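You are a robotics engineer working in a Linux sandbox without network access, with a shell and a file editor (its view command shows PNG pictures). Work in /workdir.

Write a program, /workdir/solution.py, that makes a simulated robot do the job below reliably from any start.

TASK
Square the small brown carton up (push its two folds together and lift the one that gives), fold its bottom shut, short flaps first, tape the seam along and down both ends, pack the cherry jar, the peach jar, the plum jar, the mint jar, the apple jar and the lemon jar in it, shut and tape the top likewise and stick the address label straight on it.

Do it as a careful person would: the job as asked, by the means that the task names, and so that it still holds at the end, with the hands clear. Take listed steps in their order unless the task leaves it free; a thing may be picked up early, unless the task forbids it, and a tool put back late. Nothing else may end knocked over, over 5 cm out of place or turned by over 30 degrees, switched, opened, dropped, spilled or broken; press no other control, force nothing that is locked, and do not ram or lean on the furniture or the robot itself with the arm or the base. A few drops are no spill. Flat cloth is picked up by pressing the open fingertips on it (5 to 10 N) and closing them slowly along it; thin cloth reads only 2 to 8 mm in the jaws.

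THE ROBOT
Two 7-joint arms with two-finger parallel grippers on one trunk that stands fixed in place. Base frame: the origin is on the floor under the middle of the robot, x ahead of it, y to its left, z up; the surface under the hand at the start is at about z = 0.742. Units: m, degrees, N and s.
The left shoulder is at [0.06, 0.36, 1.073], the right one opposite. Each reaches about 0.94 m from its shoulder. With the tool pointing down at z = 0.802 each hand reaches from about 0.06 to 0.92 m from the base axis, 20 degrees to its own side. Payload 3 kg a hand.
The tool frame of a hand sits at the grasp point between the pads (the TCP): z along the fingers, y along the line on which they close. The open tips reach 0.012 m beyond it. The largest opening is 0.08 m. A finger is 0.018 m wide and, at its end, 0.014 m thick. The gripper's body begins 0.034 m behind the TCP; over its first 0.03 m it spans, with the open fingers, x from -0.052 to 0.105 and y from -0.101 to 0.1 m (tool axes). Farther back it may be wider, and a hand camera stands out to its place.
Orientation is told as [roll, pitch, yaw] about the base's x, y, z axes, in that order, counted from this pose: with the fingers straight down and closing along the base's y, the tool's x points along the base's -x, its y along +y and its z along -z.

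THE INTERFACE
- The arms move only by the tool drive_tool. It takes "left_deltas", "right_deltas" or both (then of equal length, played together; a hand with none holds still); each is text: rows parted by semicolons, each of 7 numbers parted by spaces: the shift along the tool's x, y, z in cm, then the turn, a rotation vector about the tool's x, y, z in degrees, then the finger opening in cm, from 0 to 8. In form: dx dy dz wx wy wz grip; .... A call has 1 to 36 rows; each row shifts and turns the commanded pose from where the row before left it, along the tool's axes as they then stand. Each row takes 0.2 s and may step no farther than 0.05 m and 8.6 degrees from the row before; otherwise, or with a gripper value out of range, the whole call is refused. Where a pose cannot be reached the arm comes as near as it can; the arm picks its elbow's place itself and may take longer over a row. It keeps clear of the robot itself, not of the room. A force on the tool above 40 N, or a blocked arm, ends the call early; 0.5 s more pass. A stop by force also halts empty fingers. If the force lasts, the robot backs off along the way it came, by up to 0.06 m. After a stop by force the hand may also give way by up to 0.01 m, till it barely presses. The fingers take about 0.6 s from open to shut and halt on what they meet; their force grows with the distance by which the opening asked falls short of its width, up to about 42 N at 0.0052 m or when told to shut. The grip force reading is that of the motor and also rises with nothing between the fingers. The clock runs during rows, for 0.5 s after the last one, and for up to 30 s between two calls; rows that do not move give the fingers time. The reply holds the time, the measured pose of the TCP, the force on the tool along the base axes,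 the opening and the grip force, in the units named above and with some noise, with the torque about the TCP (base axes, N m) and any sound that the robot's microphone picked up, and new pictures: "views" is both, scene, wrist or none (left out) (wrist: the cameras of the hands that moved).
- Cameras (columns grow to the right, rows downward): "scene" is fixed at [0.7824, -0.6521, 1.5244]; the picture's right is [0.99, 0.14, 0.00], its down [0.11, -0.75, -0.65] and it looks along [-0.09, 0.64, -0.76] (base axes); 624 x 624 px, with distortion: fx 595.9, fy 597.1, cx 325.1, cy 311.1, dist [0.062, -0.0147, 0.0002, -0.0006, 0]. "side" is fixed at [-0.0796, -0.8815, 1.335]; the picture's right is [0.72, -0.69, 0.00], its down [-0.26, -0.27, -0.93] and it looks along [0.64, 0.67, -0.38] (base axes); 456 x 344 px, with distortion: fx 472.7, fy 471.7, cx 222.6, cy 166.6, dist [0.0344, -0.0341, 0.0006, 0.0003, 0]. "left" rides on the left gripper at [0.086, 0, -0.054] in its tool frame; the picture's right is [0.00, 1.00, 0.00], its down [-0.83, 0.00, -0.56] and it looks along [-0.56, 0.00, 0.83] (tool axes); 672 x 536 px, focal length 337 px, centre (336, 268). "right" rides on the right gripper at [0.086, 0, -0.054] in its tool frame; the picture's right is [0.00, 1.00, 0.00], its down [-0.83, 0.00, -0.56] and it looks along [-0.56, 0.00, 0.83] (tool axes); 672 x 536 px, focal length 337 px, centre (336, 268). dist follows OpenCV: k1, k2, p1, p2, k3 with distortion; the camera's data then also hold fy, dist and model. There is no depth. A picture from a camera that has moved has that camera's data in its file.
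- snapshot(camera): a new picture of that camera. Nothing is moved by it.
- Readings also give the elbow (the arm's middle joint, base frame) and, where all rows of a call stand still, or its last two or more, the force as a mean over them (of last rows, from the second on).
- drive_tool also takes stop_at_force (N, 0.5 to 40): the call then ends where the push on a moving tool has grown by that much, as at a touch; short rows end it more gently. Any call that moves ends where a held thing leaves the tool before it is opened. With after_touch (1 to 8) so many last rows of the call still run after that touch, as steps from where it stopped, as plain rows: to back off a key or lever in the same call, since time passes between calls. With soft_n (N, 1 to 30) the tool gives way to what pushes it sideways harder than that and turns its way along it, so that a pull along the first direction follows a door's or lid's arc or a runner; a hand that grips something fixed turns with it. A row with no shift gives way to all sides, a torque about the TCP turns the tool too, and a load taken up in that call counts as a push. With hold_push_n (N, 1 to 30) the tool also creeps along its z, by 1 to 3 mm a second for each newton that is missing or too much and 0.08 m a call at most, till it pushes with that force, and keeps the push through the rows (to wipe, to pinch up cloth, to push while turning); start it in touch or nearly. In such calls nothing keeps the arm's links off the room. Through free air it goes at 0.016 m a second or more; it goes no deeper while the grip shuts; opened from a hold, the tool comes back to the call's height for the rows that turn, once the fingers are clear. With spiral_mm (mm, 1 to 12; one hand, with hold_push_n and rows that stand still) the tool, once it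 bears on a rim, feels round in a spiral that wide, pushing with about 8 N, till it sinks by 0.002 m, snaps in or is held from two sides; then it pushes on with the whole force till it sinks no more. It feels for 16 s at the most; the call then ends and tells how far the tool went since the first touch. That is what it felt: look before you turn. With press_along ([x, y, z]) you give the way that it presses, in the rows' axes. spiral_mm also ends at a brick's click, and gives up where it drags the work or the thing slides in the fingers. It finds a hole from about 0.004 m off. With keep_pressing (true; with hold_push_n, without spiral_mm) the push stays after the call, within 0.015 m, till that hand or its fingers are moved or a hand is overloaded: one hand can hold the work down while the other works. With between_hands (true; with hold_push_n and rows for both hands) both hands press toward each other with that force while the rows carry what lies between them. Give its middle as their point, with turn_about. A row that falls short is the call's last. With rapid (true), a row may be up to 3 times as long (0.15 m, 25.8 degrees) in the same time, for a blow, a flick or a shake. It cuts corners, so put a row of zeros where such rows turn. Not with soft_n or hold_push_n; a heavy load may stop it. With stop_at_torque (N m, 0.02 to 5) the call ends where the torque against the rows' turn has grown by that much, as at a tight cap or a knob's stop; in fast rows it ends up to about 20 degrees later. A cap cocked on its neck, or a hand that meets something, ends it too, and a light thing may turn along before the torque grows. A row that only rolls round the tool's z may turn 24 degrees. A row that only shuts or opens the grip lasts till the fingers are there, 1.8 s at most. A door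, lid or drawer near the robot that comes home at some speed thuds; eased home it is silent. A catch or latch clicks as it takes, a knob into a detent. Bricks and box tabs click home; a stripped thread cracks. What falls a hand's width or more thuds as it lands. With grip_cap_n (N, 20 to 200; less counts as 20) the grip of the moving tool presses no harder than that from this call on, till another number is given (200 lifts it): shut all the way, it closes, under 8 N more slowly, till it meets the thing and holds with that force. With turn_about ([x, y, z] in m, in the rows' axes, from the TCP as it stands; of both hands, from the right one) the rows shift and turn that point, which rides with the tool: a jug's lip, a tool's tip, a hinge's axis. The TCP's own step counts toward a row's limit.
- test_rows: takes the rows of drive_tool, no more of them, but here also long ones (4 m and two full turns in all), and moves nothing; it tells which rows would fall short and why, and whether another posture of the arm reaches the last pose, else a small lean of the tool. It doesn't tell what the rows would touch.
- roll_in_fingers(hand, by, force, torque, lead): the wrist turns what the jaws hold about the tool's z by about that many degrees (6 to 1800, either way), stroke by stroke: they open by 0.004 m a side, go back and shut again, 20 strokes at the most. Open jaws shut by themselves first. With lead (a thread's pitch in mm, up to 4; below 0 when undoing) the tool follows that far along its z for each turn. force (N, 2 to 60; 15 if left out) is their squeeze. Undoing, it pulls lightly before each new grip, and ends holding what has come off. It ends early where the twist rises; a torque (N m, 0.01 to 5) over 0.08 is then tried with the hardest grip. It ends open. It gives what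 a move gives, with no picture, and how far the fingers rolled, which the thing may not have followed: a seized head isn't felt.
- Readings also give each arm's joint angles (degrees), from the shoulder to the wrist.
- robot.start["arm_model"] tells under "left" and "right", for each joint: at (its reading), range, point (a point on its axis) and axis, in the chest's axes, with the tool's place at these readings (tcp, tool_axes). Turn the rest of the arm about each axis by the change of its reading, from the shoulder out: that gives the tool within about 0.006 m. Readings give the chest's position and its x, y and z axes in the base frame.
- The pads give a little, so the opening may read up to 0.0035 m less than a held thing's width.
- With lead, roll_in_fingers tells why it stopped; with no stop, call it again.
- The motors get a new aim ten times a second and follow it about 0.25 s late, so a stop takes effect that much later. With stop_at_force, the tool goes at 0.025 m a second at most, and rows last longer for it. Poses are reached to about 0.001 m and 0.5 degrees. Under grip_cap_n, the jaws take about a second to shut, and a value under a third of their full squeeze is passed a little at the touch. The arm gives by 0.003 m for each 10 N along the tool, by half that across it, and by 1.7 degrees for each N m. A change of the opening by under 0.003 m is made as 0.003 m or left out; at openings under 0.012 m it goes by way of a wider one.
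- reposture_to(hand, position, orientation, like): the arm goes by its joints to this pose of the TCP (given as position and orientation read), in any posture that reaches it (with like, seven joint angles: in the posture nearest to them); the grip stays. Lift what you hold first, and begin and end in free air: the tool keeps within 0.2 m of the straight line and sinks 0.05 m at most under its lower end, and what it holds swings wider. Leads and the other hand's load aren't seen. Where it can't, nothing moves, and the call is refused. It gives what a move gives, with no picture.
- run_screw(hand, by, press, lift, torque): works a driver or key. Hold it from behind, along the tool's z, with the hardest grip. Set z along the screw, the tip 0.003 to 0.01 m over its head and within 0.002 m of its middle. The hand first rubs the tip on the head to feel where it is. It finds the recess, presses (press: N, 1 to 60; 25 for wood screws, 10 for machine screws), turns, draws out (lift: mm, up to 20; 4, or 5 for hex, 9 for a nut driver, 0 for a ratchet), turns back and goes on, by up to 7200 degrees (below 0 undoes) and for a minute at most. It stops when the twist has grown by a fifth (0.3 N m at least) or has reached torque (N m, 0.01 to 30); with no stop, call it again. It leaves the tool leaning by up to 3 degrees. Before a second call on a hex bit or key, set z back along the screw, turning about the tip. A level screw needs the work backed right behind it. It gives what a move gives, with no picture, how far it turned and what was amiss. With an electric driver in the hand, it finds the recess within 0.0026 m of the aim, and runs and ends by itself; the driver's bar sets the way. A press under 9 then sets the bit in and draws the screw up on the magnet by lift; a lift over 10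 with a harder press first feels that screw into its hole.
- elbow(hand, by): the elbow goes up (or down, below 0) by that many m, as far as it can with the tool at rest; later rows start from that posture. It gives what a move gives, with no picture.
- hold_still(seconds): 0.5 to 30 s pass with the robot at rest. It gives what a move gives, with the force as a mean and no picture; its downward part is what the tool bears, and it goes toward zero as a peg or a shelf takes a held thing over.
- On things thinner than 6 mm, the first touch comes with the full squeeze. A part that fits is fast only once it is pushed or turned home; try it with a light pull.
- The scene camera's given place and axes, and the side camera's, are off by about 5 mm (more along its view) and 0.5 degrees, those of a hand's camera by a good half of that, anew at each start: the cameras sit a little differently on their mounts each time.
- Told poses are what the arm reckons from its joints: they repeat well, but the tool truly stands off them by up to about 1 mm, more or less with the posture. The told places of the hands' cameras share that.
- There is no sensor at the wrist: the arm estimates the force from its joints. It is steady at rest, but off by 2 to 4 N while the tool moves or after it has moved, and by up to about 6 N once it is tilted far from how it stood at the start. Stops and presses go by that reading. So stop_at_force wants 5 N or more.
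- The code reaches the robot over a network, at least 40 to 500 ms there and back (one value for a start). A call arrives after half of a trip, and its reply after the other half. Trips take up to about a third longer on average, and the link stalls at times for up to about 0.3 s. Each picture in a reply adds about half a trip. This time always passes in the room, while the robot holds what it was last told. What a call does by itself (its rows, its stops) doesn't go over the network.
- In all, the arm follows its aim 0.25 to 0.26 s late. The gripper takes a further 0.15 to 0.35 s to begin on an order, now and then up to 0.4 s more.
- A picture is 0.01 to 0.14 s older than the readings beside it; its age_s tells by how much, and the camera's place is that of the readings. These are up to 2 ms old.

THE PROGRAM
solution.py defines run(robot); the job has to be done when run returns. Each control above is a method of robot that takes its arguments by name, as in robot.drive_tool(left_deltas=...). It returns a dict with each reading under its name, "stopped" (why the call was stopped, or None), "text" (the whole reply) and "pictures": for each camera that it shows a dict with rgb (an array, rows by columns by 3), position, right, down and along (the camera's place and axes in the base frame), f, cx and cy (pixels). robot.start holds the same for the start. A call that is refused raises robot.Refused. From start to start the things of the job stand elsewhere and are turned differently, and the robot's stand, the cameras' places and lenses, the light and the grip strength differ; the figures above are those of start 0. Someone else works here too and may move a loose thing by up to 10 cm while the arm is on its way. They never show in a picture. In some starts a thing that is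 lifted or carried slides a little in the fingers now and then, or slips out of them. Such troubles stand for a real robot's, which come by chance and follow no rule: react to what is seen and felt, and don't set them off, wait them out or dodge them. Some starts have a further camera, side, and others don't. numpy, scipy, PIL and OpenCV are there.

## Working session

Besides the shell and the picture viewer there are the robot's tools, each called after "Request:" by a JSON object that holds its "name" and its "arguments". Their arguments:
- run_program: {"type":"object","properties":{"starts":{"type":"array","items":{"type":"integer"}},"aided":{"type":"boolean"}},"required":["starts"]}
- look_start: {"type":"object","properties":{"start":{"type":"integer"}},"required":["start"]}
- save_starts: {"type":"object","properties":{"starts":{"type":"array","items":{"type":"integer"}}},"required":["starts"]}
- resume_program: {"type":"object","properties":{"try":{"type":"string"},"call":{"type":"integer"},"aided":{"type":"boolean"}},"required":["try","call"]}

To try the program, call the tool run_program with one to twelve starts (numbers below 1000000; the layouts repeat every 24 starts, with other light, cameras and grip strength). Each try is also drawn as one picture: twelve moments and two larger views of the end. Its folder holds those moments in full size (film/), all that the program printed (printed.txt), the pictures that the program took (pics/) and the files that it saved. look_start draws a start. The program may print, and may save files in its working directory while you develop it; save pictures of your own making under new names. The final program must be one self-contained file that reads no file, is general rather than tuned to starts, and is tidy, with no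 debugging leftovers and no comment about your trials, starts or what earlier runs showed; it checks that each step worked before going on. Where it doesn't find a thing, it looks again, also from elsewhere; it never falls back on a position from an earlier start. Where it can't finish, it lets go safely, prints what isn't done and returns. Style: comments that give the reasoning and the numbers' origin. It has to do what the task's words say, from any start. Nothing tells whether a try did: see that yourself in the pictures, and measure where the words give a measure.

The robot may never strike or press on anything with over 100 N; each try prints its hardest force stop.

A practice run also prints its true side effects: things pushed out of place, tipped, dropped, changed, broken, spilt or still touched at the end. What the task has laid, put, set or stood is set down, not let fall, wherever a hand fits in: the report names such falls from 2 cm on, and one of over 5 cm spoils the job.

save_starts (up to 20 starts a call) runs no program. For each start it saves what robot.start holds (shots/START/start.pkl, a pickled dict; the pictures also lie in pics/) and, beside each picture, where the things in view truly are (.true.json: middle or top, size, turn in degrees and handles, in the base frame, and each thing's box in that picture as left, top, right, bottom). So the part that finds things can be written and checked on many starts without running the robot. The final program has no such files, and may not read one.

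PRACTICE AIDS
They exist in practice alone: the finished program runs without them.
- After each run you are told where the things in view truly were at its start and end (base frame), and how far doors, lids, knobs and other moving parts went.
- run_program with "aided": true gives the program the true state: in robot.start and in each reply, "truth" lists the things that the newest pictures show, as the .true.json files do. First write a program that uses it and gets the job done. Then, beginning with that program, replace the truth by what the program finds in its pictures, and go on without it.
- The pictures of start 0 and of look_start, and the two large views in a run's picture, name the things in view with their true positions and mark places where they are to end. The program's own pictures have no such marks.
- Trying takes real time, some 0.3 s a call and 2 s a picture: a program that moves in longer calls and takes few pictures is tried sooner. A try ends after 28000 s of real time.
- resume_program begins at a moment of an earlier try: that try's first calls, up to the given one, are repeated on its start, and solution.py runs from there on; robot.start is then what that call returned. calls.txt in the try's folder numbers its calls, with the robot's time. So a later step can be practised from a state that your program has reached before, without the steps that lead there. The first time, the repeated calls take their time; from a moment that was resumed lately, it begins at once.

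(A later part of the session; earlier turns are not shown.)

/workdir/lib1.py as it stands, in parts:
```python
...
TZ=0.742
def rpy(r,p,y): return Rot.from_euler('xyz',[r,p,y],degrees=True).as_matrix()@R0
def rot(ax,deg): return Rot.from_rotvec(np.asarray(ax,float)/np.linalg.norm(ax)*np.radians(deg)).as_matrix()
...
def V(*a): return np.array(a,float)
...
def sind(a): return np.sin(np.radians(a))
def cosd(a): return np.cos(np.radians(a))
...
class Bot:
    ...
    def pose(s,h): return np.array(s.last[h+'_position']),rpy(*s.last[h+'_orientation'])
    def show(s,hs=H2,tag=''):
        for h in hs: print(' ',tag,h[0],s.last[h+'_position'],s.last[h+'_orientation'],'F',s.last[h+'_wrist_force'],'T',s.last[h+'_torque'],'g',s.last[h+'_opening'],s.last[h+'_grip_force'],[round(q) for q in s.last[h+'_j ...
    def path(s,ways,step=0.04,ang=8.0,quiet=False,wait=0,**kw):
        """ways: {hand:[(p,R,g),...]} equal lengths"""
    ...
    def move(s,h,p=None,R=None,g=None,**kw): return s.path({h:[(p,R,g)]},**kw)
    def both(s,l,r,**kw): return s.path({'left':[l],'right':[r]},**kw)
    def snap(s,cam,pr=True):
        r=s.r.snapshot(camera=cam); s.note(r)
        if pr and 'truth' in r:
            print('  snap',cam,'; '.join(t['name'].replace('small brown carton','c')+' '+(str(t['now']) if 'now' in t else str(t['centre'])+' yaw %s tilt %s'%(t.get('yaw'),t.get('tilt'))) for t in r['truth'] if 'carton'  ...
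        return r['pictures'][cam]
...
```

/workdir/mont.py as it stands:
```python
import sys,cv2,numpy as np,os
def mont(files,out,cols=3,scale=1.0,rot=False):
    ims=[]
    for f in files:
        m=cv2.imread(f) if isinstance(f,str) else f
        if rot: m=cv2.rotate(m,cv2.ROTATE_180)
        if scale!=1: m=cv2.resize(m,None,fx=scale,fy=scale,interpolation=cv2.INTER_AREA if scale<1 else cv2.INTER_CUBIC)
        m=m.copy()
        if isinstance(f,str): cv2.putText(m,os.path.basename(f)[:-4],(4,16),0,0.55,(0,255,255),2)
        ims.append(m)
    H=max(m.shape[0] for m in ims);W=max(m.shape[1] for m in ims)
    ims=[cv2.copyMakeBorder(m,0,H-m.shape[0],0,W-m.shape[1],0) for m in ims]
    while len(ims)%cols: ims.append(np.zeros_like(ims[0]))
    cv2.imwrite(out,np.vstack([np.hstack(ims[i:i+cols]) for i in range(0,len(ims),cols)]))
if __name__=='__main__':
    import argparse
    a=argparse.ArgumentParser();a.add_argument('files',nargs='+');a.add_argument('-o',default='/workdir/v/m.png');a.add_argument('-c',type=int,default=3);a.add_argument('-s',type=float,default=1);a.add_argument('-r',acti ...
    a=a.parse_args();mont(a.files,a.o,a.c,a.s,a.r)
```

Request:
{"name": "run_program", "arguments": {"starts": [0], "aided": true}}

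```text
start 0: the program ran to its end; ended at 68 s after 41 calls; force stops 0; side effects: gift carton front bottom is still touched; picture: runs/009_start0/film.png
truly, at the start (base frame, m): small brown carton middle [0.71, 0.045, 0.744], turned -90.0 degrees; cherry jar middle [0.645, 0.215, 0.77], turned -105.0 degrees; small brown carton inside top [0.67, 0.045, 0.82], turned -90.0 degrees; peach jar middle [0.736, 0.18, 0.77], turned -87.0 degrees; plum jar middle [0.809, 0.215, 0.77], turned -91.0 degrees; mint jar middle [0.636, -0.4, 0.77], turned -87.0 degrees; apple jar middle [0.667, -0.257, 0.77], turned -166.0 degrees; lemon jar middle [0.897, -0.303, 0.77], turned -11.0 degrees; address label middle [0.76, -0.395, 0.817], turned -90.0 degrees; small brown carton left bottom flap middle [0.63, 0.075, 0.75], turned to 0.0 degrees (shut 90.0, open 0.0); small brown carton front bottom flap middle [0.626, 0.045, 0.744], turned to 0.0 degrees (shut 90.0, open 0.0); small brown carton right bottom flap middle [0.63, -0.135, 0.746], turned to -0.0 degrees (shut 90.0, open 0.0); small brown carton back bottom flap middle [0.626, -0.105, 0.753], turned to 0.0 degrees (shut 90.0, open 0.0); small brown carton left wall middle [0.71, 0.075, 0.75], turned to 2.0 degrees (shut 90.0, open 0.0); label feeder middle [0.786, -0.395, 0.779], turned -90.0 degrees; small brown carton right wall middle [0.71, -0.135, 0.746], turned to 2.0 degrees (shut 90.0, open 0.0)
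truly, at the end (base frame, m): cherry jar middle [0.584, 0.4, 0.77], turned -105.0 degrees; small brown carton inside top [0.672, 0.045, 0.821], turned -90.0 degrees; peach jar middle [0.661, 0.41, 0.77], turned -117.0 degrees; plum jar middle [0.585, 0.249, 0.77], turned -91.0 degrees; mint jar middle [0.681, -0.55, 0.77], turned -87.0 degrees; apple jar middle [0.6, -0.55, 0.77], turned -166.0 degrees; lemon jar middle [0.897, -0.303, 0.77], turned -11.0 degrees; address label middle [0.76, -0.395, 0.817], turned -90.0 degrees; small brown carton front bottom flap middle [0.627, 0.045, 0.744], turned to -0.0 degrees (shut 90.0, open 0.0); small brown carton left bottom flap middle [0.631, 0.076, 0.75], turned to -0.0 degrees (shut 90.0, open 0.0); small brown carton right wall middle [0.71, -0.135, 0.746], turned to 2.0 degrees (shut 90.0, open 0.0); small brown carton right top flap middle [0.79, -0.136, 0.746], turned to -0.0 degrees (shut 90.0, open 0.0); small brown carton right bottom flap middle [0.63, -0.135, 0.746], turned to -0.0 degrees (shut 90.0, open 0.0); small brown carton back wall middle [0.71, -0.105, 0.753], turned to 178.0 degrees (shut 90.0, open 0.0); small brown carton left wall middle [0.711, 0.075, 0.75], turned to 2.0 degrees (shut 90.0, open 0.0); small brown carton back top flap middle [0.794, -0.106, 0.753], turned to 0.0 degrees (shut 90.0, open 0.0)
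truly, parts that move: small brown carton left bottom flap turns from 90 (shut) to 0 (open) degrees: 0 at the start, 0 to 0 on the way, -0 at the end; small brown carton front bottom flap turns from 90 (shut) to 0 (open) degrees: 0 at the start, 0 to 0 on the way, -0 at the end; small brown carton right bottom flap turns from 90 (shut) to 0 (open) degrees: -0 at the start, -0 to -0 on the way, -0 at the end; small brown carton back bottom flap turns from 90 (shut) to 0 (open) degrees: 0 at the start, 0 to 0 on the way, 0 at the end; small brown carton left wall turns from 90 (shut) to 0 (open) degrees: 2 at the start, 2 to 2 on the way, 2 at the end; small brown carton right wall turns from 90 (shut) to 0 (open) degrees: 2 at the start, 2 to 2 on the way, 2 at the end; small brown carton left top flap turns from 90 (shut) to 0 (open) degrees: 0 at the start, 0 to 0 on the way, 0 at the end; small brown carton front top flap turns from 90 (shut) to 0 (open) degrees: 0 at the start, 0 to 0 on the way, 0 at the end
```

```bash
cd /workdir; W=150 ./lg; d=$(ls -d runs/* | tail -1); tail -2 $d/calls.txt; python3 mont.py -c 3 $(ls $d/pics/*.png | grep -v 000_) -o v/a.png
```

```text
/workdir/runs/009_start0
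   l [0.6456, 0.2152, 0.7853] [0.0, 0.0, -0.1] F [-1.3, 1.2, 0.1] T [0.0, -0.11, 0.23] g 0.0456 23.7 [12, 36, 2, 114, -3, 30, 16]  
   l [0.7363, 0.1804, 0.7851] [0.0, 0.2, 30.0] F [-0.4, 0.2, 0.2] T [0.16, -0.01, 0.02] g 0.0459 25.0 [16, 49, -2, 89, 2, 43, 44]  
   l [0.8091, 0.2144, 0.7846] [0.0, 0.1, -0.1] F [-0.1, 1.4, 0.0] T [-0.1, 0.04, 0.2] g 0.0459 25.3 [10, 61, 2, 65, -2, 54, 12]  
   r [0.6359, -0.4, 0.7844] [0.0, 0.0, 0.0] F [0.1, -0.3, -3.9] T [0.08, 0.07, 0.01] g 0.0459 24.7 [-4, 33, 0, 120, 1, 27, -4]  
   r [0.6674, -0.2569, 0.7849] [0.0, 0.0, 0.0] F [0.3, 2.4, -0.6] T [-0.21, 0.12, -0.04] g 0.0456 23.2 [8, 37, 2, 111, -2, 32, 11]  
   l [0.5499, 0.0996, 0.9202] [0.1, 0.0, 0.1] F [-1.3, 3.4, -1.3] T [-0.29, 0.01, 0.16] g 0.0 32.2 [19, 13, 9, 126, -3, 41, 30]  
   r [0.6502, -0.2998, 0.9199] [-0.3, 0.0, 0.2] F [-0.4, -0.3, -2.2] T [-0.03, -0.05, 0.02] g 0.0 32.3 [3, 19, 3, 117, -2, 44, 7]  
   l [0.5687, 0.0448, 0.8069] [0.3, -12.0, -0.1] F [0.3, 1.2, -0.3] T [-0.18, 0.13, 0.2] g 0.0 32.2 [32, 31, -1, 122, -20, 18, 50]  
   r [0.7101, -0.2293, 0.8045] [-0.1, -0.1, 89.9] F [-1.5, 1.4, -1.3] T [-0.25, -0.11, 0.02] g 0.0301 0.0 [-4, 42, 17, 100, -17, 40, -68]  
   l [0.5694, 0.0449, 0.7598] [0.2, -12.0, -0.1] F [0.7, 0.9, -0.3] T [-0.05, 0.34, 0.09] g 0.0 32.5 [34, 38, -3, 120, -21, 13, 51]  
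   r [0.7101, -0.2294, 0.7548] [-0.1, -0.1, 89.8] F [-0.2, -0.1, -2.7] T [0.01, -0.05, 0.07] g 0.0301 0.1 [-3, 48, 15, 98, -19, 36, -67]  
   l [0.5822, 0.0442, 0.7598] [0.2, -12.0, -0.1] F [-1.9, 1.0, -1.2] T [-0.11, -0.11, 0.03] g 0.0 32.0 [32, 38, -2, 118, -20, 14, 50]  
   l [0.5824, 0.0441, 0.7559] [0.1, -12.3, -0.1] F [-4.0, 2.2, 12.1] T [-0.1, 0.07, 0.08] g 0.0 32.2 [33, 39, -3, 118, -20, 14, 50]  
  snap scene c front bottom flap -0.0; c left bottom flap -0.0; c right wall 2.0; c right top flap -0.0; c right bottom flap -0.0; c back wall 178.0; 
40 67.5 s drive_tool
41 67.7 s snapshot
```

View /workdir/v/a.png

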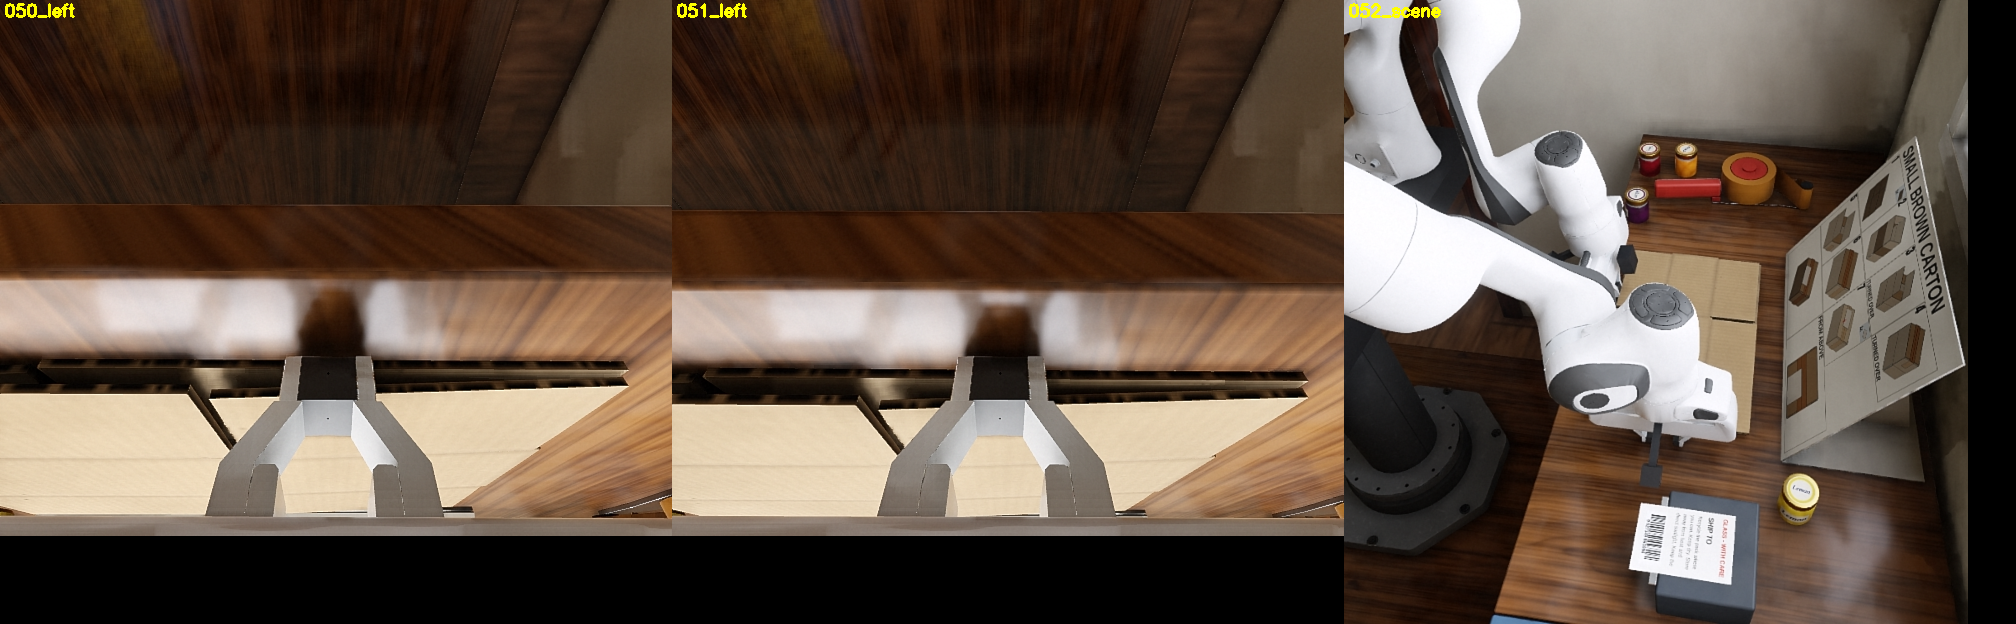

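```bash
cd /workdir; cat > solution.py <<'E'
import sys; sys.path.insert(0,'/workdir')
from lib1 import *
def run(robot):
    b=Bot(robot)
    c=V(0.711,0.045,0.744); yaw=0
    Rc=rot(Z,yaw); a=Rc@Y; e=Rc@X
    RL=Rc@rpy(0,-12,0); RR=Rc@rpy(0,0,90)
    pl=b.pose('left')[0]
    b.move('left',pl+Z*0.006,RL,wait=1)
    RL=Rc@rpy(0,-5,0)
    b.move('left',pl+Z*0.004+e*0.0025,RL,wait=1)
    b.move('left',pl-Z*0.005+e*0.0025,RL,step=0.003,wait=2)
    tr=c-a*0.255; tr[2]=TZ+0.001; pr=tr-RR@V(-0.009,0,0.012)
    b.move('right',pr+a*0.003,RR,step=0.003,wait=2)
    for ph in (6,12,18):
        d=0.15*(1-cosd(ph))+0.003
        b.move('right',pr+a*d+Z*0.15*sind(ph-2),RR,step=0.005,wait=2); b.show(['left'])
        b.snap('right')
    b.move('right',b.cmd['right'][0]-a*0.03,step=0.005,wait=3)
    b.snap('right');b.snap('left')
E
```

```text
(no output)
```

Request:
{"name": "resume_program", "arguments": {"try": "009_start0", "call": 41, "aided": true}}

```text
start 0: the program ran to its end; ended at 82 s after 13 calls; force stops 0; side effects: gift carton front bottom is still touched; picture: runs/010_start0/film.png
truly, at the start (base frame, m): small brown carton middle [0.71, 0.045, 0.744], turned -90.0 degrees; cherry jar middle [0.645, 0.215, 0.77], turned -105.0 degrees; small brown carton inside top [0.67, 0.045, 0.82], turned -90.0 degrees; peach jar middle [0.736, 0.18, 0.77], turned -87.0 degrees; plum jar middle [0.809, 0.215, 0.77], turned -91.0 degrees; mint jar middle [0.636, -0.4, 0.77], turned -87.0 degrees; apple jar middle [0.667, -0.257, 0.77], turned -166.0 degrees; lemon jar middle [0.897, -0.303, 0.77], turned -11.0 degrees; address label middle [0.76, -0.395, 0.817], turned -90.0 degrees; small brown carton left bottom flap middle [0.63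, 0.075, 0.75], turned to 0.0 degrees (shut 90.0, open 0.0); small brown carton front bottom flap middle [0.626, 0.045, 0.744], turned to 0.0 degrees (shut 90.0, open 0.0); small brown carton right bottom flap middle [0.63, -0.135, 0.746], turned to -0.0 degrees (shut 90.0, open 0.0); small brown carton back bottom flap middle [0.626, -0.105, 0.753], turned to 0.0 degrees (shut 90.0, open 0.0); small brown carton left wall middle [0.71, 0.075, 0.75], turned to 2.0 degrees (shut 90.0, open 0.0); label feeder middle [0.786, -0.395, 0.779], turned -90.0 degrees; small brown carton right wall middle [0.71, -0.135, 0.746], turned to 2.0 degrees (shut 90.0, open 0.0)
truly, at the end (base frame, m): cherry jar middle [0.584, 0.4, 0.77], turned -105.0 degrees; small brown carton inside top [0.673, 0.046, 0.821], turned -90.0 degrees; peach jar middle [0.661, 0.41, 0.77], turned -117.0 degrees; plum jar middle [0.585, 0.249, 0.77], turned -91.0 degrees; mint jar middle [0.681, -0.55, 0.77], turned -87.0 degrees; apple jar middle [0.6, -0.55, 0.77], turned -166.0 degrees; lemon jar middle [0.897, -0.303, 0.77], turned -11.0 degrees; address label middle [0.76, -0.395, 0.817], turned -90.0 degrees; small brown carton front bottom flap middle [0.629, 0.046, 0.744], turned to -0.1 degrees (shut 90.0, open 0.0); small brown carton left bottom flap middle [0.633, 0.076, 0.75], turned to 0.2 degrees (shut 90.0, open 0.0); small brown carton right wall middle [0.712, -0.135, 0.746], turned to 2.1 degrees (shut 90.0, open 0.0); small brown carton left wall middle [0.713, 0.076, 0.75], turned to 2.1 degrees (shut 90.0, open 0.0); small brown carton right bottom flap middle [0.632, -0.134, 0.746], turned to -0.1 degrees (shut 90.0, open 0.0); small brown carton right top flap middle [0.792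, -0.135, 0.746], turned to -0.0 degrees (shut 90.0, open 0.0); small brown carton back wall middle [0.712, -0.104, 0.753], turned to 177.9 degrees (shut 90.0, open 0.0); small brown carton back bottom flap middle [0.628, -0.104, 0.753], turned to 0.5 degrees (shut 90.0, open 0.0)
truly, parts that move: small brown carton left bottom flap turns from 90 (shut) to 0 (open) degrees: 0 at the start, 0 to 0.2 on the way, 0.2 at the end; small brown carton front bottom flap turns from 90 (shut) to 0 (open) degrees: 0 at the start, -0.1 to 0.7 on the way, -0.1 at the end; small brown carton right bottom flap turns from 90 (shut) to 0 (open) degrees: -0 at the start, -0.1 to -0 on the way, -0.1 at the end; small brown carton back bottom flap turns from 90 (shut) to 0 (open) degrees: 0 at the start, 0 to 0.5 on the way, 0.5 at the end; small brown carton left wall turns from 90 (shut) to 0 (open) degrees: 2 at the start, 2 to 17.4 on the way, 2.1 at the end; small brown carton right wall turns from 90 (shut) to 0 (open) degrees: 2 at the start, 2 to 17.4 on the way, 2.1 at the end; small brown carton left top flap turns from 90 (shut) to 0 (open) degrees: 0 at the start, 0 to 0 on the way, 0 at the end; small brown carton front top flap turns from 90 (shut) to 0 (open) degrees: 0 at the start, 0 to 0 on the way, 0 at the end
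```

```bash
cd /workdir; W=150 ./lg
```

```text
/workdir/runs/010_start0
   l [0.5821, 0.0447, 0.7564] [0.0, -11.8, -0.1] F [-0.7, 0.0, 0.7] T [-0.03, 0.09, 0.13] g 0.0 32.2 [32, 39, -2, 118, -20, 14, 50]  
   l [0.5847, 0.0446, 0.7571] [-0.3, -5.0, -0.1] F [-2.1, 1.5, 5.4] T [-0.19, 0.02, 0.08] g 0.0 32.6 [25, 40, 6, 114, -15, 23, 42]  
   l [0.5849, 0.0446, 0.7564] [-0.2, -5.4, -0.1] F [-8.1, 7.0, 23.7] T [-0.09, -0.03, 0.12] g 0.0 32.4 [25, 40, 5, 114, -15, 22, 43]  
   r [0.7107, -0.2184, 0.7557] [-0.1, 0.0, 89.7] F [-0.6, -4.8, -1.0] T [0.02, -0.11, -0.13] g 0.0301 0.1 [-2, 49, 15, 97, -19, 37, -66]  
   r [0.711, -0.2177, 0.7662] [-0.2, 0.1, 89.7] F [-0.8, -5.6, -4.2] T [0.0, -0.14, -0.18] g 0.0298 0.0 [-2, 48, 15, 97, -19, 38, -66]  
   l [0.5851, 0.0445, 0.7564] [-0.2, -5.4, 0.1] F [-7.6, 6.8, 23.5] T [-0.1, -0.03, 0.18] g 0.0 32.9 [25, 40, 5, 114, -15, 22, 43]  
  snap right c [0.713, 0.045, 0.744] yaw -90.0 tilt 0; c front bottom flap -0.0; c left bottom flap 0.0; c right wall 6.0; c back wall 174.0; c right 
   r [0.7116, -0.2155, 0.7819] [-0.2, 0.1, 89.7] F [-0.9, -3.3, -3.5] T [-0.16, -0.14, -0.07] g 0.0298 0.0 [-2, 46, 16, 98, -18, 39, -66]  
   l [0.5853, 0.0445, 0.7564] [-0.2, -5.5, 0.1] F [-7.0, 6.6, 23.3] T [-0.09, -0.02, 0.18] g 0.0 31.9 [25, 40, 5, 114, -15, 22, 43]  
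  snap right c [0.713, 0.045, 0.744] yaw -90.0 tilt 0; c front bottom flap 0.1; c left bottom flap 0.0; c right wall 12.0; c back wall 168.0; c right 
   r [0.7111, -0.2123, 0.796] [-0.2, 0.1, 89.7] F [0.4, -4.0, -3.3] T [-0.11, -0.06, -0.01] g 0.0301 0.0 [-2, 44, 16, 98, -18, 40, -66]  
   l [0.5854, 0.0445, 0.7564] [-0.3, -5.5, 0.1] F [-7.0, 6.8, 23.4] T [-0.13, -0.03, 0.17] g 0.0 32.2 [25, 40, 5, 114, -15, 22, 43]  
  snap right c [0.713, 0.045, 0.744] yaw -90.0 tilt 1; c front bottom flap 0.7; c left bottom flap 0.2; c right wall 17.4; c back wall 162.6; c right 
   r [0.7111, -0.2385, 0.7971] [-0.1, -0.1, 89.9] F [-0.5, 1.2, -2.4] T [-0.17, 0.07, 0.02] g 0.0301 0.0 [-4, 43, 16, 100, -18, 40, -69]  
  snap right c [0.713, 0.045, 0.744] yaw -90.0 tilt 0; c front bottom flap -0.1; c left bottom flap 0.2; c right wall 2.1; c left wall 2.1; c right bo
  snap left c front bottom flap -0.1; c left bottom flap 0.2; c right wall 2.1; c left wall 2.1; c right bottom flap -0.1; c right top flap -0.0; c ba
```

```bash
cd /workdir
sed -n 34,38p runs/009_start0/calls.txt
cat > solution.py <<'E'
import sys; sys.path.insert(0,'/workdir')
from lib1 import *
def run(robot):
    b=Bot(robot)
    R=rpy(0,0,0); R9=rpy(0,0,90)
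    b.both(([0.70,0.10,0.80],rpy(0,0,-90),6),([0.70,-0.15,0.80],R9,6))
    b.both(([0.70,0.10,0.759],None,6),([0.70,-0.15,0.759],None,6),step=0.02,wait=1)
    b.both(([0.666,0.10,0.759],None,6),([0.666,-0.15,0.759],None,6),step=0.01,wait=1)
    b.both(([0.666,0.10,0.80],None,6),([0.666,-0.15,0.80],None,6))
    b.snap('left')
    c=V(*b.T['carton']['centre']); yaw=b.T['carton']['yaw']+90
    Rc=rot(Z,yaw); a=Rc@Y; e=Rc@X
    RL=Rc@rpy(0,-17,0); RR=Rc@rpy(0,0,90)
    tl=c-e*(0.042+0.076)+a*0.0; tl[2]=0.7495
    pl=tl-RL@V(-0.009,0,0.012)
    tr=c-a*0.255; tr[2]=TZ+0.001; pr=tr-RR@V(-0.009,0,0.012)
    b.both((pl-e*0.015+Z*0.05,RL,0),(pr-a*0.01+Z*0.05,RR,3))
    b.both((pl-e*0.015,RL,0),(pr-a*0.01,RR,3),step=0.02,wait=1)
    b.move('left',pl+e*0.001,step=0.005,wait=1)
    b.move('left',pl+e*0.001-Z*0.011,step=0.003,wait=2,views='wrist')
    b.move('right',pr+a*0.003,RR,step=0.003,wait=2)
    def at(ph,pre=0.003):
        lean=min(ph*0.5,35)
        Rr=Rc@rot(X,-lean)@rpy(0,0,90)
        C=c-a*0.105-a*0.15*cosd(ph); C[2]=0.745+0.15*sind(ph)
        return (C+a*pre-Rr@V(-0.009,0,0.012-0.0072),Rr,3)
    for top in (30,60,90):
        b.path({'right':[at(p) for p in np.arange(top-27,top+1,3)]},step=0.01,wait=1); b.show(['left'])
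        b.snap('left')
    b.snap('scene')
    for p in (80,70,60,50,40,30):
        b.path({'right':[at(p+5),at(p)]},step=0.01,wait=1)
        b.snap('left')
E
```

```text
34 56.4 s drive_tool
35 57.6 s drive_tool
36 59.6 s drive_tool
37 62.8 s drive_tool
38 64.2 s drive_tool
```

Request:
{"name": "resume_program", "arguments": {"try": "009_start0", "call": 36, "aided": true}}

```text
start 0: the program ran to its end; ended at 97 s after 29 calls; force stops 0; side effects: none; picture: runs/011_start0/film.png
truly, at the start (base frame, m): small brown carton middle [0.71, 0.045, 0.744], turned -90.0 degrees; cherry jar middle [0.645, 0.215, 0.77], turned -105.0 degrees; small brown carton inside top [0.67, 0.045, 0.82], turned -90.0 degrees; peach jar middle [0.736, 0.18, 0.77], turned -87.0 degrees; plum jar middle [0.809, 0.215, 0.77], turned -91.0 degrees; mint jar middle [0.636, -0.4, 0.77], turned -87.0 degrees; apple jar middle [0.667, -0.257, 0.77], turned -166.0 degrees; lemon jar middle [0.897, -0.303, 0.77], turned -11.0 degrees; address label middle [0.76, -0.395, 0.817], turned -90.0 degrees; small brown carton left bottom flap middle [0.63, 0.075, 0.75], turned to 0.0 degrees (shut 90.0, open 0.0); small brown carton front bottom flap middle [0.626, 0.045, 0.744], turned to 0.0 degrees (shut 90.0, open 0.0); small brown carton right bottom flap middle [0.63, -0.135, 0.746], turned to -0.0 degrees (shut 90.0, open 0.0); small brown carton back bottom flap middle [0.626, -0.105, 0.753], turned to 0.0 degrees (shut 90.0, open 0.0); small brown carton left wall middle [0.71, 0.075, 0.75], turned to 2.0 degrees (shut 90.0, open 0.0); label feeder middle [0.786, -0.395, 0.779], turned -90.0 degrees; small brown carton right wall middle [0.71, -0.135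, 0.746], turned to 2.0 degrees (shut 90.0, open 0.0)
truly, at the end (base frame, m): cherry jar middle [0.584, 0.4, 0.77], turned -105.0 degrees; small brown carton inside top [0.643, 0.059, 0.82], turned -85.0 degrees; peach jar middle [0.661, 0.41, 0.77], turned -117.0 degrees; plum jar middle [0.585, 0.249, 0.77], turned -91.0 degrees; mint jar middle [0.681, -0.55, 0.77], turned -87.0 degrees; apple jar middle [0.6, -0.55, 0.77], turned -166.0 degrees; lemon jar middle [0.897, -0.303, 0.77], turned -11.0 degrees; address label middle [0.76, -0.395, 0.817], turned -90.0 degrees; small brown carton front bottom flap middle [0.598, 0.055, 0.744], turned to 0.6 degrees (shut 90.0, open 0.0); small brown carton left bottom flap middle [0.6, 0.086, 0.751], turned to -0.2 degrees (shut 90.0, open 0.0); small brown carton right wall middle [0.698, -0.117, 0.747], turned to 2.8 degrees (shut 90.0, open 0.0); small brown carton right bottom flap middle [0.618, -0.124, 0.748], turned to 0.4 degrees (shut 90.0, open 0.0); small brown carton back wall middle [0.695, -0.087, 0.755], turned to 177.2 degrees (shut 90.0, open 0.0); small brown carton back bottom flap middle [0.612, -0.094, 0.755], turned to -0.0 degrees (shut 90.0, open 0.0); small brown carton left wall middle [0.679, 0.093, 0.751], turned to 2.8 degrees (shut 90.0, open 0.0); small brown carton right top flap middle [0.777, -0.11, 0.748], turned to 0.3 degrees (shut 90.0, open 0.0)
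truly, parts that move: small brown carton left bottom flap turns from 90 (shut) to 0 (open) degrees: 0 at the start, -0.2 to 0.3 on the way, -0.2 at the end; small brown carton front bottom flap turns from 90 (shut) to 0 (open) degrees: 0 at the start, 0 to 1.3 on the way, 0.6 at the end; small brown carton right bottom flap turns from 90 (shut) to 0 (open) degrees: -0 at the start, -0 to 0.4 on the way, 0.4 at the end; small brown carton back bottom flap turns from 90 (shut) to 0 (open) degrees: 0 at the start, 0 to 0 on the way, -0 at the end; small brown carton left wall turns from 90 (shut) to 0 (open) degrees: 2 at the start, 2 to 25.6 on the way, 2.8 at the end; small brown carton right wall turns from 90 (shut) to 0 (open) degrees: 2 at the start, 2 to 25.6 on the way, 2.8 at the end; small brown carton left top flap turns from 90 (shut) to 0 (open) degrees: 0 at the start, 0 to 0 on the way, 0 at the end; small brown carton front top flap turns from 90 (shut) to 0 (open) degrees: 0 at the start, 0 to 0 on the way, 0 at the end
```

```bash
cd /workdir; W=170 ./lg
```

```text
/workdir/runs/011_start0
   l [0.7007, 0.0998, 0.8004] [0.1, 0.1, -90.5] F [-0.7, 1.4, -1.0] T [-0.15, -0.04, 0.19] g 0.0605 0.1 [6, 48, 18, 91, -20, 44, -57]  
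   r [0.7009, -0.1502, 0.8006] [0.0, -0.5, 90.0] F [-1.9, 1.7, -1.1] T [-0.24, -0.11, 0.02] g 0.0605 0.0 [2, 45, 18, 96, -18, 42, -61]  
   l [0.701, 0.0998, 0.7635] [0.1, -0.1, -90.3] F [-3.0, 3.5, 8.9] T [-0.15, 0.16, 0.02] g 0.0605 1.0 [7, 52, 17, 90, -20, 41, -57]  
   r [0.7014, -0.1503, 0.767] [0.0, -0.4, 89.7] F [-2.7, -1.4, 11.1] T [-0.07, 0.18, -0.02] g 0.0605 1.3 [3, 49, 17, 95, -19, 39, -60]  
   l [0.6689, 0.0999, 0.7634] [0.2, -0.2, -90.2] F [3.5, 1.4, 7.2] T [0.02, 0.26, 0.07] g 0.0601 0.1 [7, 48, 17, 98, -21, 37, -54]  
   r [0.6705, -0.1502, 0.7669] [-0.2, -0.5, 89.8] F [6.4, -0.5, 8.0] T [-0.04, 0.57, 0.01] g 0.0598 0.0 [3, 45, 17, 103, -20, 35, -59]  
   l [0.6664, 0.0994, 0.7991] [0.2, 0.0, -90.2] F [1.1, 1.1, -0.7] T [-0.12, 0.12, 0.02] g 0.0605 0.0 [6, 43, 19, 100, -20, 40, -55]  
   r [0.6665, -0.1509, 0.8004] [0.0, -0.5, 89.7] F [0.8, 0.1, -2.6] T [-0.09, 0.18, -0.06] g 0.0605 0.0 [2, 40, 18, 105, -18, 37, -59]  
  snap left c [0.677, 0.045, 0.744] yaw -90.0 tilt 0; c left wall 2.0; c right wall 2.0; c back wall 178.0; c left bottom flap 0.3; c right bottom flap 0.0; c back bottom
   l [0.532, 0.0446, 0.8083] [-0.2, -17.0, -0.2] F [-0.1, 0.1, 0.0] T [-0.04, 0.0, 0.12] g 0.0 32.0 [53, 28, -19, 132, -10, 8, 48]  
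   r [0.6769, -0.2296, 0.8058] [0.0, -0.6, 89.7] F [1.1, -1.1, -2.0] T [0.06, 0.23, 0.0] g 0.0304 0.0 [-6, 38, 18, 108, -18, 36, -67]  
   l [0.5316, 0.0454, 0.758] [-0.1, -17.0, -0.3] F [-0.4, 0.7, 0.7] T [-0.15, 0.05, 0.1] g 0.0 31.9 [52, 36, -17, 129, -9, 2, 48]  
   r [0.677, -0.2293, 0.7552] [0.0, -0.5, 89.8] F [-0.4, -1.0, -1.5] T [0.08, 0.06, -0.06] g 0.0304 0.1 [-4, 44, 16, 106, -20, 32, -65]  
   l [0.5472, 0.045, 0.7583] [-0.1, -17.0, -0.3] F [-1.3, 1.8, -0.4] T [-0.21, -0.04, 0.1] g 0.0 31.7 [50, 37, -16, 127, -9, 4, 47]  
   l [0.5476, 0.0449, 0.7557] [0.0, -17.1, -0.3] F [-5.2, 7.0, 19.4] T [-0.09, 0.13, 0.13] g 0.0 32.5 [50, 38, -16, 126, -9, 3, 47]  
   r [0.677, -0.2182, 0.7554] [0.0, -0.4, 89.7] F [0.5, -2.5, -1.9] T [-0.09, -0.09, 0.05] g 0.0304 0.2 [-3, 45, 16, 105, -20, 33, -64]  
   r [0.6778, -0.1966, 0.8274] [-0.2, 14.9, 89.7] F [-1.1, -1.5, -2.5] T [-0.26, -0.29, 0.11] g 0.0301 0.1 [9, 38, 10, 102, -27, 49, -53]  
   l [0.5476, 0.0449, 0.7557] [-0.1, -17.1, -0.2] F [-5.1, 6.9, 19.6] T [-0.11, 0.13, 0.14] g 0.0 32.0 [50, 38, -16, 126, -9, 3, 47]  
  snap left c [0.678, 0.05, 0.747] yaw -89.0 tilt 2; c front bottom flap 1.3; c left bottom flap 0.2; c right wall 25.5; c back wall 154.5; c right bottom flap 0.0; c rig
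   r [0.6768, -0.1377, 0.8844] [0.1, 29.8, 89.6] F [0.2, 1.4, -2.5] T [-0.35, 0.04, -0.08] g 0.0304 0.0 [21, 40, 7, 89, -33, 71, -46]  
   l [0.5477, 0.0449, 0.7557] [-0.1, -17.1, -0.2] F [-5.1, 6.8, 19.5] T [-0.06, 0.18, 0.16] g 0.0 31.3 [50, 38, -16, 126, -9, 3, 47]  
  snap left c front bottom flap 0.6; c left bottom flap -0.2; c right wall 2.8; c back wall 177.2; c left wall 2.8; c right bottom flap 0.4; c back bottom flap -0.0; c ri
   r [0.6771, -0.0621, 0.9054] [-0.2, 34.5, 89.4] F [-1.0, 2.7, -0.3] T [-0.3, -0.03, 0.13] g 0.0304 0.1 [29, 48, 7, 72, -33, 84, -44]  
   l [0.5477, 0.0449, 0.7557] [-0.1, -17.1, -0.2] F [-5.3, 6.9, 19.7] T [-0.07, 0.19, 0.17] g 0.0 32.0 [50, 38, -16, 126, -9, 3, 47]  
  snap left c front bottom flap 0.6; c left bottom flap -0.2; c left wall 2.8; c back bottom flap -0.0; c back wall 177.2; c right wall 2.8; c right bottom flap 0.4; c ba
  snap scene c front bottom flap 0.6; c left bottom flap -0.2; c left wall 2.8; c back bottom flap -0.0; c back wall 177.2; c right wall 2.8; c right bottom flap 0.4; c b
   r [0.6772, -0.0883, 0.9027] [-0.3, 34.5, 89.4] F [0.2, 1.3, -1.7] T [-0.26, 0.17, -0.08] g 0.0304 0.1 [27, 45, 7, 77, -34, 81, -45]  
  snap left c front bottom flap 0.6; c left bottom flap -0.2; c left wall 2.8; c back wall 177.2; c back bottom flap -0.0; c right wall 2.8; c right bottom flap 0.4; c ba
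   r [0.6772, -0.1135, 0.8956] [-0.2, 34.5, 89.4] F [0.2, 3.1, 0.8] T [-0.25, 0.18, -0.02] g 0.0304 0.2 [25, 43, 6, 82, -34, 78, -45]  
  snap left c front bottom flap 0.6; c left bottom flap -0.2; c left wall 2.8; c back wall 177.2; c right wall 2.8; c back bottom flap -0.0; c right bottom flap 0.4; c ba
   r [0.677, -0.138, 0.884] [-0.1, 29.8, 89.6] F [0.7, 4.9, -1.8] T [-0.58, 0.12, -0.12] g 0.0304 0.1 [21, 40, 7, 89, -33, 70, -46]  
  snap left c front bottom flap 0.6; c left bottom flap -0.2; c right wall 2.8; c back wall 177.2; c left wall 2.8; c right bottom flap 0.4; c back bottom flap -0.0; c ri
   r [0.6774, -0.1599, 0.869] [-0.2, 24.6, 89.6] F [-0.8, 4.2, -2.9] T [-0.5, 0.04, 0.03] g 0.0304 0.1 [17, 38, 8, 94, -31, 63, -48]  
  snap left c front bottom flap 0.6; c left bottom flap -0.2; c right wall 2.8; c back wall 177.2; c right bottom flap 0.4; c left wall 2.8; c back bottom flap -0.0; c ri
   r [0.6768, -0.1792, 0.8499] [-0.1, 19.7, 89.7] F [-2.3, 4.1, -2.1] T [-0.51, -0.14, 0.08] g 0.0304 0.1 [13, 37, 9, 99, -29, 56, -51]  
  snap left c front bottom flap 0.6; c left bottom flap -0.2; c right wall 2.8; c right bottom flap 0.4; c back wall 177.2; c left wall 2.8; c back bottom flap -0.0; c ri
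   r [0.6767, -0.1943, 0.828] [0.2, 14.9, 89.7] F [-1.9, 2.4, -2.6] T [-0.33, -0.16, 0.08] g 0.0304 0.2 [9, 38, 10, 101, -27, 50, -54]  
  snap left c front bottom flap 0.6; c left bottom flap -0.2; c right wall 2.8; c right bottom flap 0.4; c back wall 177.2; c back bottom flap -0.0; c left wall 2.8; c ri
```

```bash
cd /workdir; grep -n snapshot runs/011_start0/calls.txt | head -1; head -3 runs/011_start0/calls.txt
cat > solution.py <<'E'
import sys; sys.path.insert(0,'/workdir')
from lib1 import *
def run(robot):
    b=Bot(robot)
    c=V(0.677,0.045,0.744); yaw=0
    Rc=rot(Z,yaw); a=Rc@Y; e=Rc@X
    RL=Rc@rpy(0,-17,0); RR=Rc@rpy(0,0,90)
    tl=c-e*(0.042+0.076)+a*0.005; tl[2]=0.7495
    pl=tl-RL@V(-0.009,0,0.012)
    tr=c-a*0.255-e*0.015; tr[2]=TZ+0.001; pr=tr-RR@V(-0.009,0,0.012)
    b.both((pl-e*0.015+Z*0.05,RL,5),(pr-a*0.01+Z*0.05,RR,1.5))
    b.both((pl-e*0.015,RL,5),(pr-a*0.01,RR,1.5),step=0.02,wait=1)
    b.move('left',pl+e*0.001,step=0.005,wait=1)
    b.move('left',pl+e*0.001-Z*0.011,step=0.003,wait=2)
    b.move('right',pr+a*0.005,RR,step=0.003,wait=2)
    def at(ph):
        pre=np.interp(ph,[0,50,80],[0.005,0.005,-0.0])
        C=c-a*(0.105+(0.15-pre)*cosd(ph)+0.003*sind(ph)); C[2]=0.745+(0.15-pre)*sind(ph)
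        return (C-RR@V(-0.009,0,0.012-np.interp(ph,[0,60,90],[0.0072,0.0072,0.012])),RR,1.5)
    for top in (30,60,90):
        b.path({'right':[at(p) for p in np.arange(top-27,top+1,3)]},step=0.01,wait=1); b.show(['left'])
        b.snap('left')
    b.snap('scene')
    for p in (80,70,60,50,40,30):
        q=at(90)[0]-a*0.15*cosd(p)-Z*0.15*(1-sind(p))
        b.move('right',q-a*0.003,step=0.01,wait=1)
        b.snap('left')
E
sed -i "s/print('  snap',cam,'; '.join(t\['name'\].replace('small brown carton','c')/print('  snap',cam,'; '.join(''.join(w[:2] for w in t['name'].replace('small brown ','').split()).replace('ca','',1).replace('fl','')/" lib1.py
```

```text
41:41 66.8 s snapshot
1 2.0 s drive_tool
2 3.2 s drive_tool
3 5.2 s drive_tool
```

Request:
{"name": "resume_program", "arguments": {"try": "011_start0", "call": 5, "aided": true}}

```text
start 0: the program ran to its end; ended at 42 s after 24 calls; force stops 2, the hardest at 60 N; side effects: none; picture: runs/012_start0/film.png
truly, at the start (base frame, m): small brown carton middle [0.71, 0.045, 0.744], turned -90.0 degrees; cherry jar middle [0.645, 0.215, 0.77], turned -105.0 degrees; small brown carton inside top [0.67, 0.045, 0.82], turned -90.0 degrees; peach jar middle [0.736, 0.18, 0.77], turned -87.0 degrees; plum jar middle [0.809, 0.215, 0.77], turned -91.0 degrees; mint jar middle [0.636, -0.4, 0.77], turned -87.0 degrees; apple jar middle [0.667, -0.257, 0.77], turned -166.0 degrees; lemon jar middle [0.897, -0.303, 0.77], turned -11.0 degrees; address label middle [0.76, -0.395, 0.817], turned -90.0 degrees; small brown carton left bottom flap middle [0.63, 0.075, 0.75], turned to 0.0 degrees (shut 90.0, open 0.0); small brown carton front bottom flap middle [0.626, 0.045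, 0.744], turned to 0.0 degrees (shut 90.0, open 0.0); small brown carton right bottom flap middle [0.63, -0.135, 0.746], turned to -0.0 degrees (shut 90.0, open 0.0); small brown carton back bottom flap middle [0.626, -0.105, 0.753], turned to 0.0 degrees (shut 90.0, open 0.0); small brown carton left wall middle [0.71, 0.075, 0.75], turned to 2.0 degrees (shut 90.0, open 0.0); label feeder middle [0.786, -0.395, 0.779], turned -90.0 degrees; small brown carton right wall middle [0.71, -0.135, 0.746], turned to 2.0 degrees (shut 90.0, open 0.0)
truly, at the end (base frame, m): small brown carton middle [0.718, 0.048, 0.744], turned -90.0 degrees; cherry jar middle [0.573, 0.153, 0.77], turned 35.0 degrees; small brown carton inside top [0.678, 0.048, 0.82], turned -90.0 degrees; peach jar middle [0.736, 0.18, 0.77], turned -87.0 degrees; plum jar middle [0.809, 0.215, 0.77], turned -91.0 degrees; mint jar middle [0.636, -0.4, 0.77], turned -87.0 degrees; apple jar middle [0.667, -0.259, 0.77], turned -162.0 degrees; lemon jar middle [0.897, -0.303, 0.77], turned -11.0 degrees; address label middle [0.76, -0.395, 0.817], turned -90.0 degrees; small brown carton front bottom flap middle [0.634, 0.048, 0.744], turned to 0.0 degrees (shut 90.0, open 0.0); small brown carton left bottom flap middle [0.638, 0.078, 0.75], turned to 0.0 degrees (shut 90.0, open 0.0); small brown carton right bottom flap middle [0.639, -0.132, 0.746], turned to 0.0 degrees (shut 90.0, open 0.0); small brown carton right wall middle [0.719, -0.132, 0.746], turned to 2.0 degrees (shut 90.0, open 0.0); small brown carton back bottom flap middle [0.635, -0.102, 0.753], turned to 0.4 degrees (shut 90.0, open 0.0); small brown carton back wall middle [0.719, -0.102, 0.753], turned to 178.0 degrees (shut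 90.0, open 0.0); small brown carton right top flap middle [0.799, -0.131, 0.746], turned to 0.0 degrees (shut 90.0, open 0.0)
truly, parts that move: small brown carton left bottom flap turns from 90 (shut) to 0 (open) degrees: 0 at the start, 0 to 0 on the way, 0 at the end; small brown carton front bottom flap turns from 90 (shut) to 0 (open) degrees: 0 at the start, 0 to 0 on the way, 0 at the end; small brown carton right bottom flap turns from 90 (shut) to 0 (open) degrees: -0 at the start, -0 to -0 on the way, 0 at the end; small brown carton back bottom flap turns from 90 (shut) to 0 (open) degrees: 0 at the start, 0 to 0.4 on the way, 0.4 at the end; small brown carton left wall turns from 90 (shut) to 0 (open) degrees: 2 at the start, 2 to 2 on the way, 2 at the end; small brown carton right wall turns from 90 (shut) to 0 (open) degrees: 2 at the start, 2 to 2 on the way, 2 at the end; small brown carton left top flap turns from 90 (shut) to 0 (open) degrees: 0 at the start, 0 to 0 on the way, 0 at the end; small brown carton front top flap turns from 90 (shut) to 0 (open) degrees: 0 at the start, 0 to 0 on the way, 0 at the end
```

```bash
cd /workdir; W=130 ./lg
```

```text
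/workdir/runs/012_start0
   l [0.534, 0.0549, 0.8073] [0.2, -16.8, 0.1] F [-1.3, -0.3, 0.0] T [-0.18, 0.04, 0.24] g 0.0496 0.1 [54, 28, -20, 132, -8, 7, 45
   r [0.6599, -0.2296, 0.8102] [0.1, 0.1, 88.4] F [-3.3, 1.3, 0.4] T [-0.05, -0.32, 0.06] g 0.0146 0.0 [2, 34, 10, 112, -11, 35, -
   l [0.533, 0.0535, 0.7888] [0.3, -16.7, 0.0] F [-0.1, -0.8, -0.9] T [0.06, 0.0, 0.23] g 0.0496 0.1 [53, 31, -19, 132, -7, 6, 45]
   r [0.6659, -0.2251, 0.8109] [-1.2, 0.3, 89.0] F [-2.1, 0.7, -3.7] T [-0.2, -0.05, 0.0] g 0.0146 0.0 [3, 34, 10, 112, -12, 34, -
   l [0.5483, 0.0511, 0.7597] [0.5, -16.8, 0.1] F [-1.6, 0.1, 2.6] T [0.33, -0.06, 0.17] g 0.0496 0.0 [51, 37, -17, 127, -6, 4, 45
   l [0.5473, 0.05, 0.7562] [1.0, -17.2, 0.2] F [-6.1, 2.0, 20.8] T [0.71, 0.05, 0.4] g 0.0493 0.0 [52, 38, -18, 127, -6, 4, 46]  
   r [0.6635, -0.2135, 0.7613] [-0.1, -0.3, 90.1] F [-7.0, -3.9, 15.8] T [-0.09, -0.17, 0.04] g 0.0146 0.0 [3, 41, 10, 109, -12, 3
   r [0.6773, -0.1941, 0.8211] [0.2, -0.2, 90.2] F [-1.8, 2.2, -3.9] T [-0.2, -0.16, -0.11] g 0.0149 0.0 [4, 36, 12, 106, -11, 39,
   l [0.5477, 0.0501, 0.7556] [0.0, -16.8, 0.1] F [-4.5, 2.3, 19.3] T [0.2, 0.33, 0.13] g 0.0493 0.1 [50, 38, -16, 127, -6, 3, 45]
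  snap left  [0.718, 0.048, 0.744] yaw -90.0 tilt 0; frbo 0.0; lebo 0.0; ribo 0.0; riwa 2.0; bawa 178.0; babo 0.4; rito 0.0
   r [0.6778, -0.1437, 0.8762] [0.2, -0.2, 90.2] F [0.5, 0.3, -3.4] T [0.0, 0.08, -0.01] g 0.0149 0.1 [7, 33, 14, 103, -10, 46, -6
   l [0.5477, 0.0501, 0.7556] [0.0, -16.8, 0.1] F [-4.6, 2.5, 19.6] T [0.07, 0.34, 0.17] g 0.0493 0.1 [50, 38, -16, 127, -6, 3, 45
  snap left  [0.718, 0.048, 0.744] yaw -90.0 tilt 0; frbo 0.0; lebo 0.0; ribo 0.0; bawa 178.0; riwa 2.0; babo 0.4; lewa 2.0
   r [0.6771, -0.071, 0.8935] [0.2, -0.2, 90.2] F [1.3, -0.9, -2.3] T [0.06, 0.21, -0.01] g 0.0149 0.2 [12, 36, 15, 95, -11, 51, -
   l [0.5477, 0.0501, 0.7556] [0.0, -16.8, 0.1] F [-4.4, 2.3, 19.0] T [0.07, 0.34, 0.12] g 0.0493 0.1 [50, 38, -16, 127, -6, 3, 45
  snap left  [0.718, 0.048, 0.744] yaw -90.0 tilt 0; frbo 0.0; lebo 0.0; bawa 178.0; babo 0.4; ribo 0.0; riwa 2.0; lewa 2.0
  snap scene  [0.718, 0.048, 0.744] yaw -90.0 tilt 0; frbo 0.0; lebo 0.0; bawa 178.0; babo 0.4; ribo 0.0; riwa 2.0; lewa 2.0
   r [0.6778, -0.1002, 0.8916] [0.3, -0.2, 90.2] F [0.5, 0.3, -0.6] T [-0.01, 0.04, 0.06] g 0.0149 0.0 [10, 34, 15, 98, -10, 49, -
  snap left  [0.718, 0.048, 0.744] yaw -90.0 tilt 0; frbo 0.0; lebo 0.0; bawa 178.0; babo 0.4; ribo 0.0; riwa 2.0; lewa 2.0
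   r [0.6774, -0.1254, 0.8845] [0.2, -0.2, 90.2] F [-0.9, 0.8, -3.9] T [-0.05, 0.01, -0.02] g 0.0149 0.0 [8, 33, 14, 101, -10, 47,
  snap left  [0.718, 0.048, 0.744] yaw -90.0 tilt 0; frbo 0.0; lebo 0.0; bawa 178.0; babo 0.4; ribo 0.0; riwa 2.0; lewa 2.0
   r [0.6772, -0.1485, 0.874] [0.2, -0.2, 90.2] F [-0.9, 1.6, -2.0] T [-0.15, -0.1, -0.02] g 0.0149 0.1 [6, 33, 14, 103, -10, 45, 
  snap left  [0.718, 0.048, 0.744] yaw -90.0 tilt 0; frbo 0.0; lebo 0.0; ribo 0.0; riwa 2.0; bawa 178.0; babo 0.4; lewa 2.0
   r [0.6772, -0.1704, 0.8581] [0.2, -0.2, 90.2] F [-0.1, 0.6, -3.5] T [-0.06, 0.06, 0.01] g 0.0149 0.2 [5, 34, 13, 105, -10, 43, 
  snap left  [0.718, 0.048, 0.744] yaw -90.0 tilt 0; frbo 0.0; lebo 0.0; ribo 0.0; riwa 2.0; bawa 178.0; babo 0.4; rito 0.0
   r [0.6778, -0.1887, 0.8392] [0.2, -0.2, 90.2] F [-0.6, 0.1, -2.0] T [-0.07, 0.06, 0.03] g 0.0149 0.2 [3, 35, 13, 106, -11, 40, 
  snap left  [0.718, 0.048, 0.744] yaw -90.0 tilt 0; frbo 0.0; lebo 0.0; ribo 0.0; riwa 2.0; bawa 178.0; babo 0.4; rito 0.0
   r [0.6774, -0.2037, 0.8181] [0.2, -0.2, 90.2] F [0.4, 0.0, -0.9] T [0.0, 0.06, 0.0] g 0.0149 0.0 [2, 37, 12, 107, -11, 38, -69]
  snap left  [0.718, 0.048, 0.744] yaw -90.0 tilt 0; frbo 0.0; lebo 0.0; ribo 0.0; riwa 2.0; bawa 178.0; babo 0.4; rito 0.0
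```

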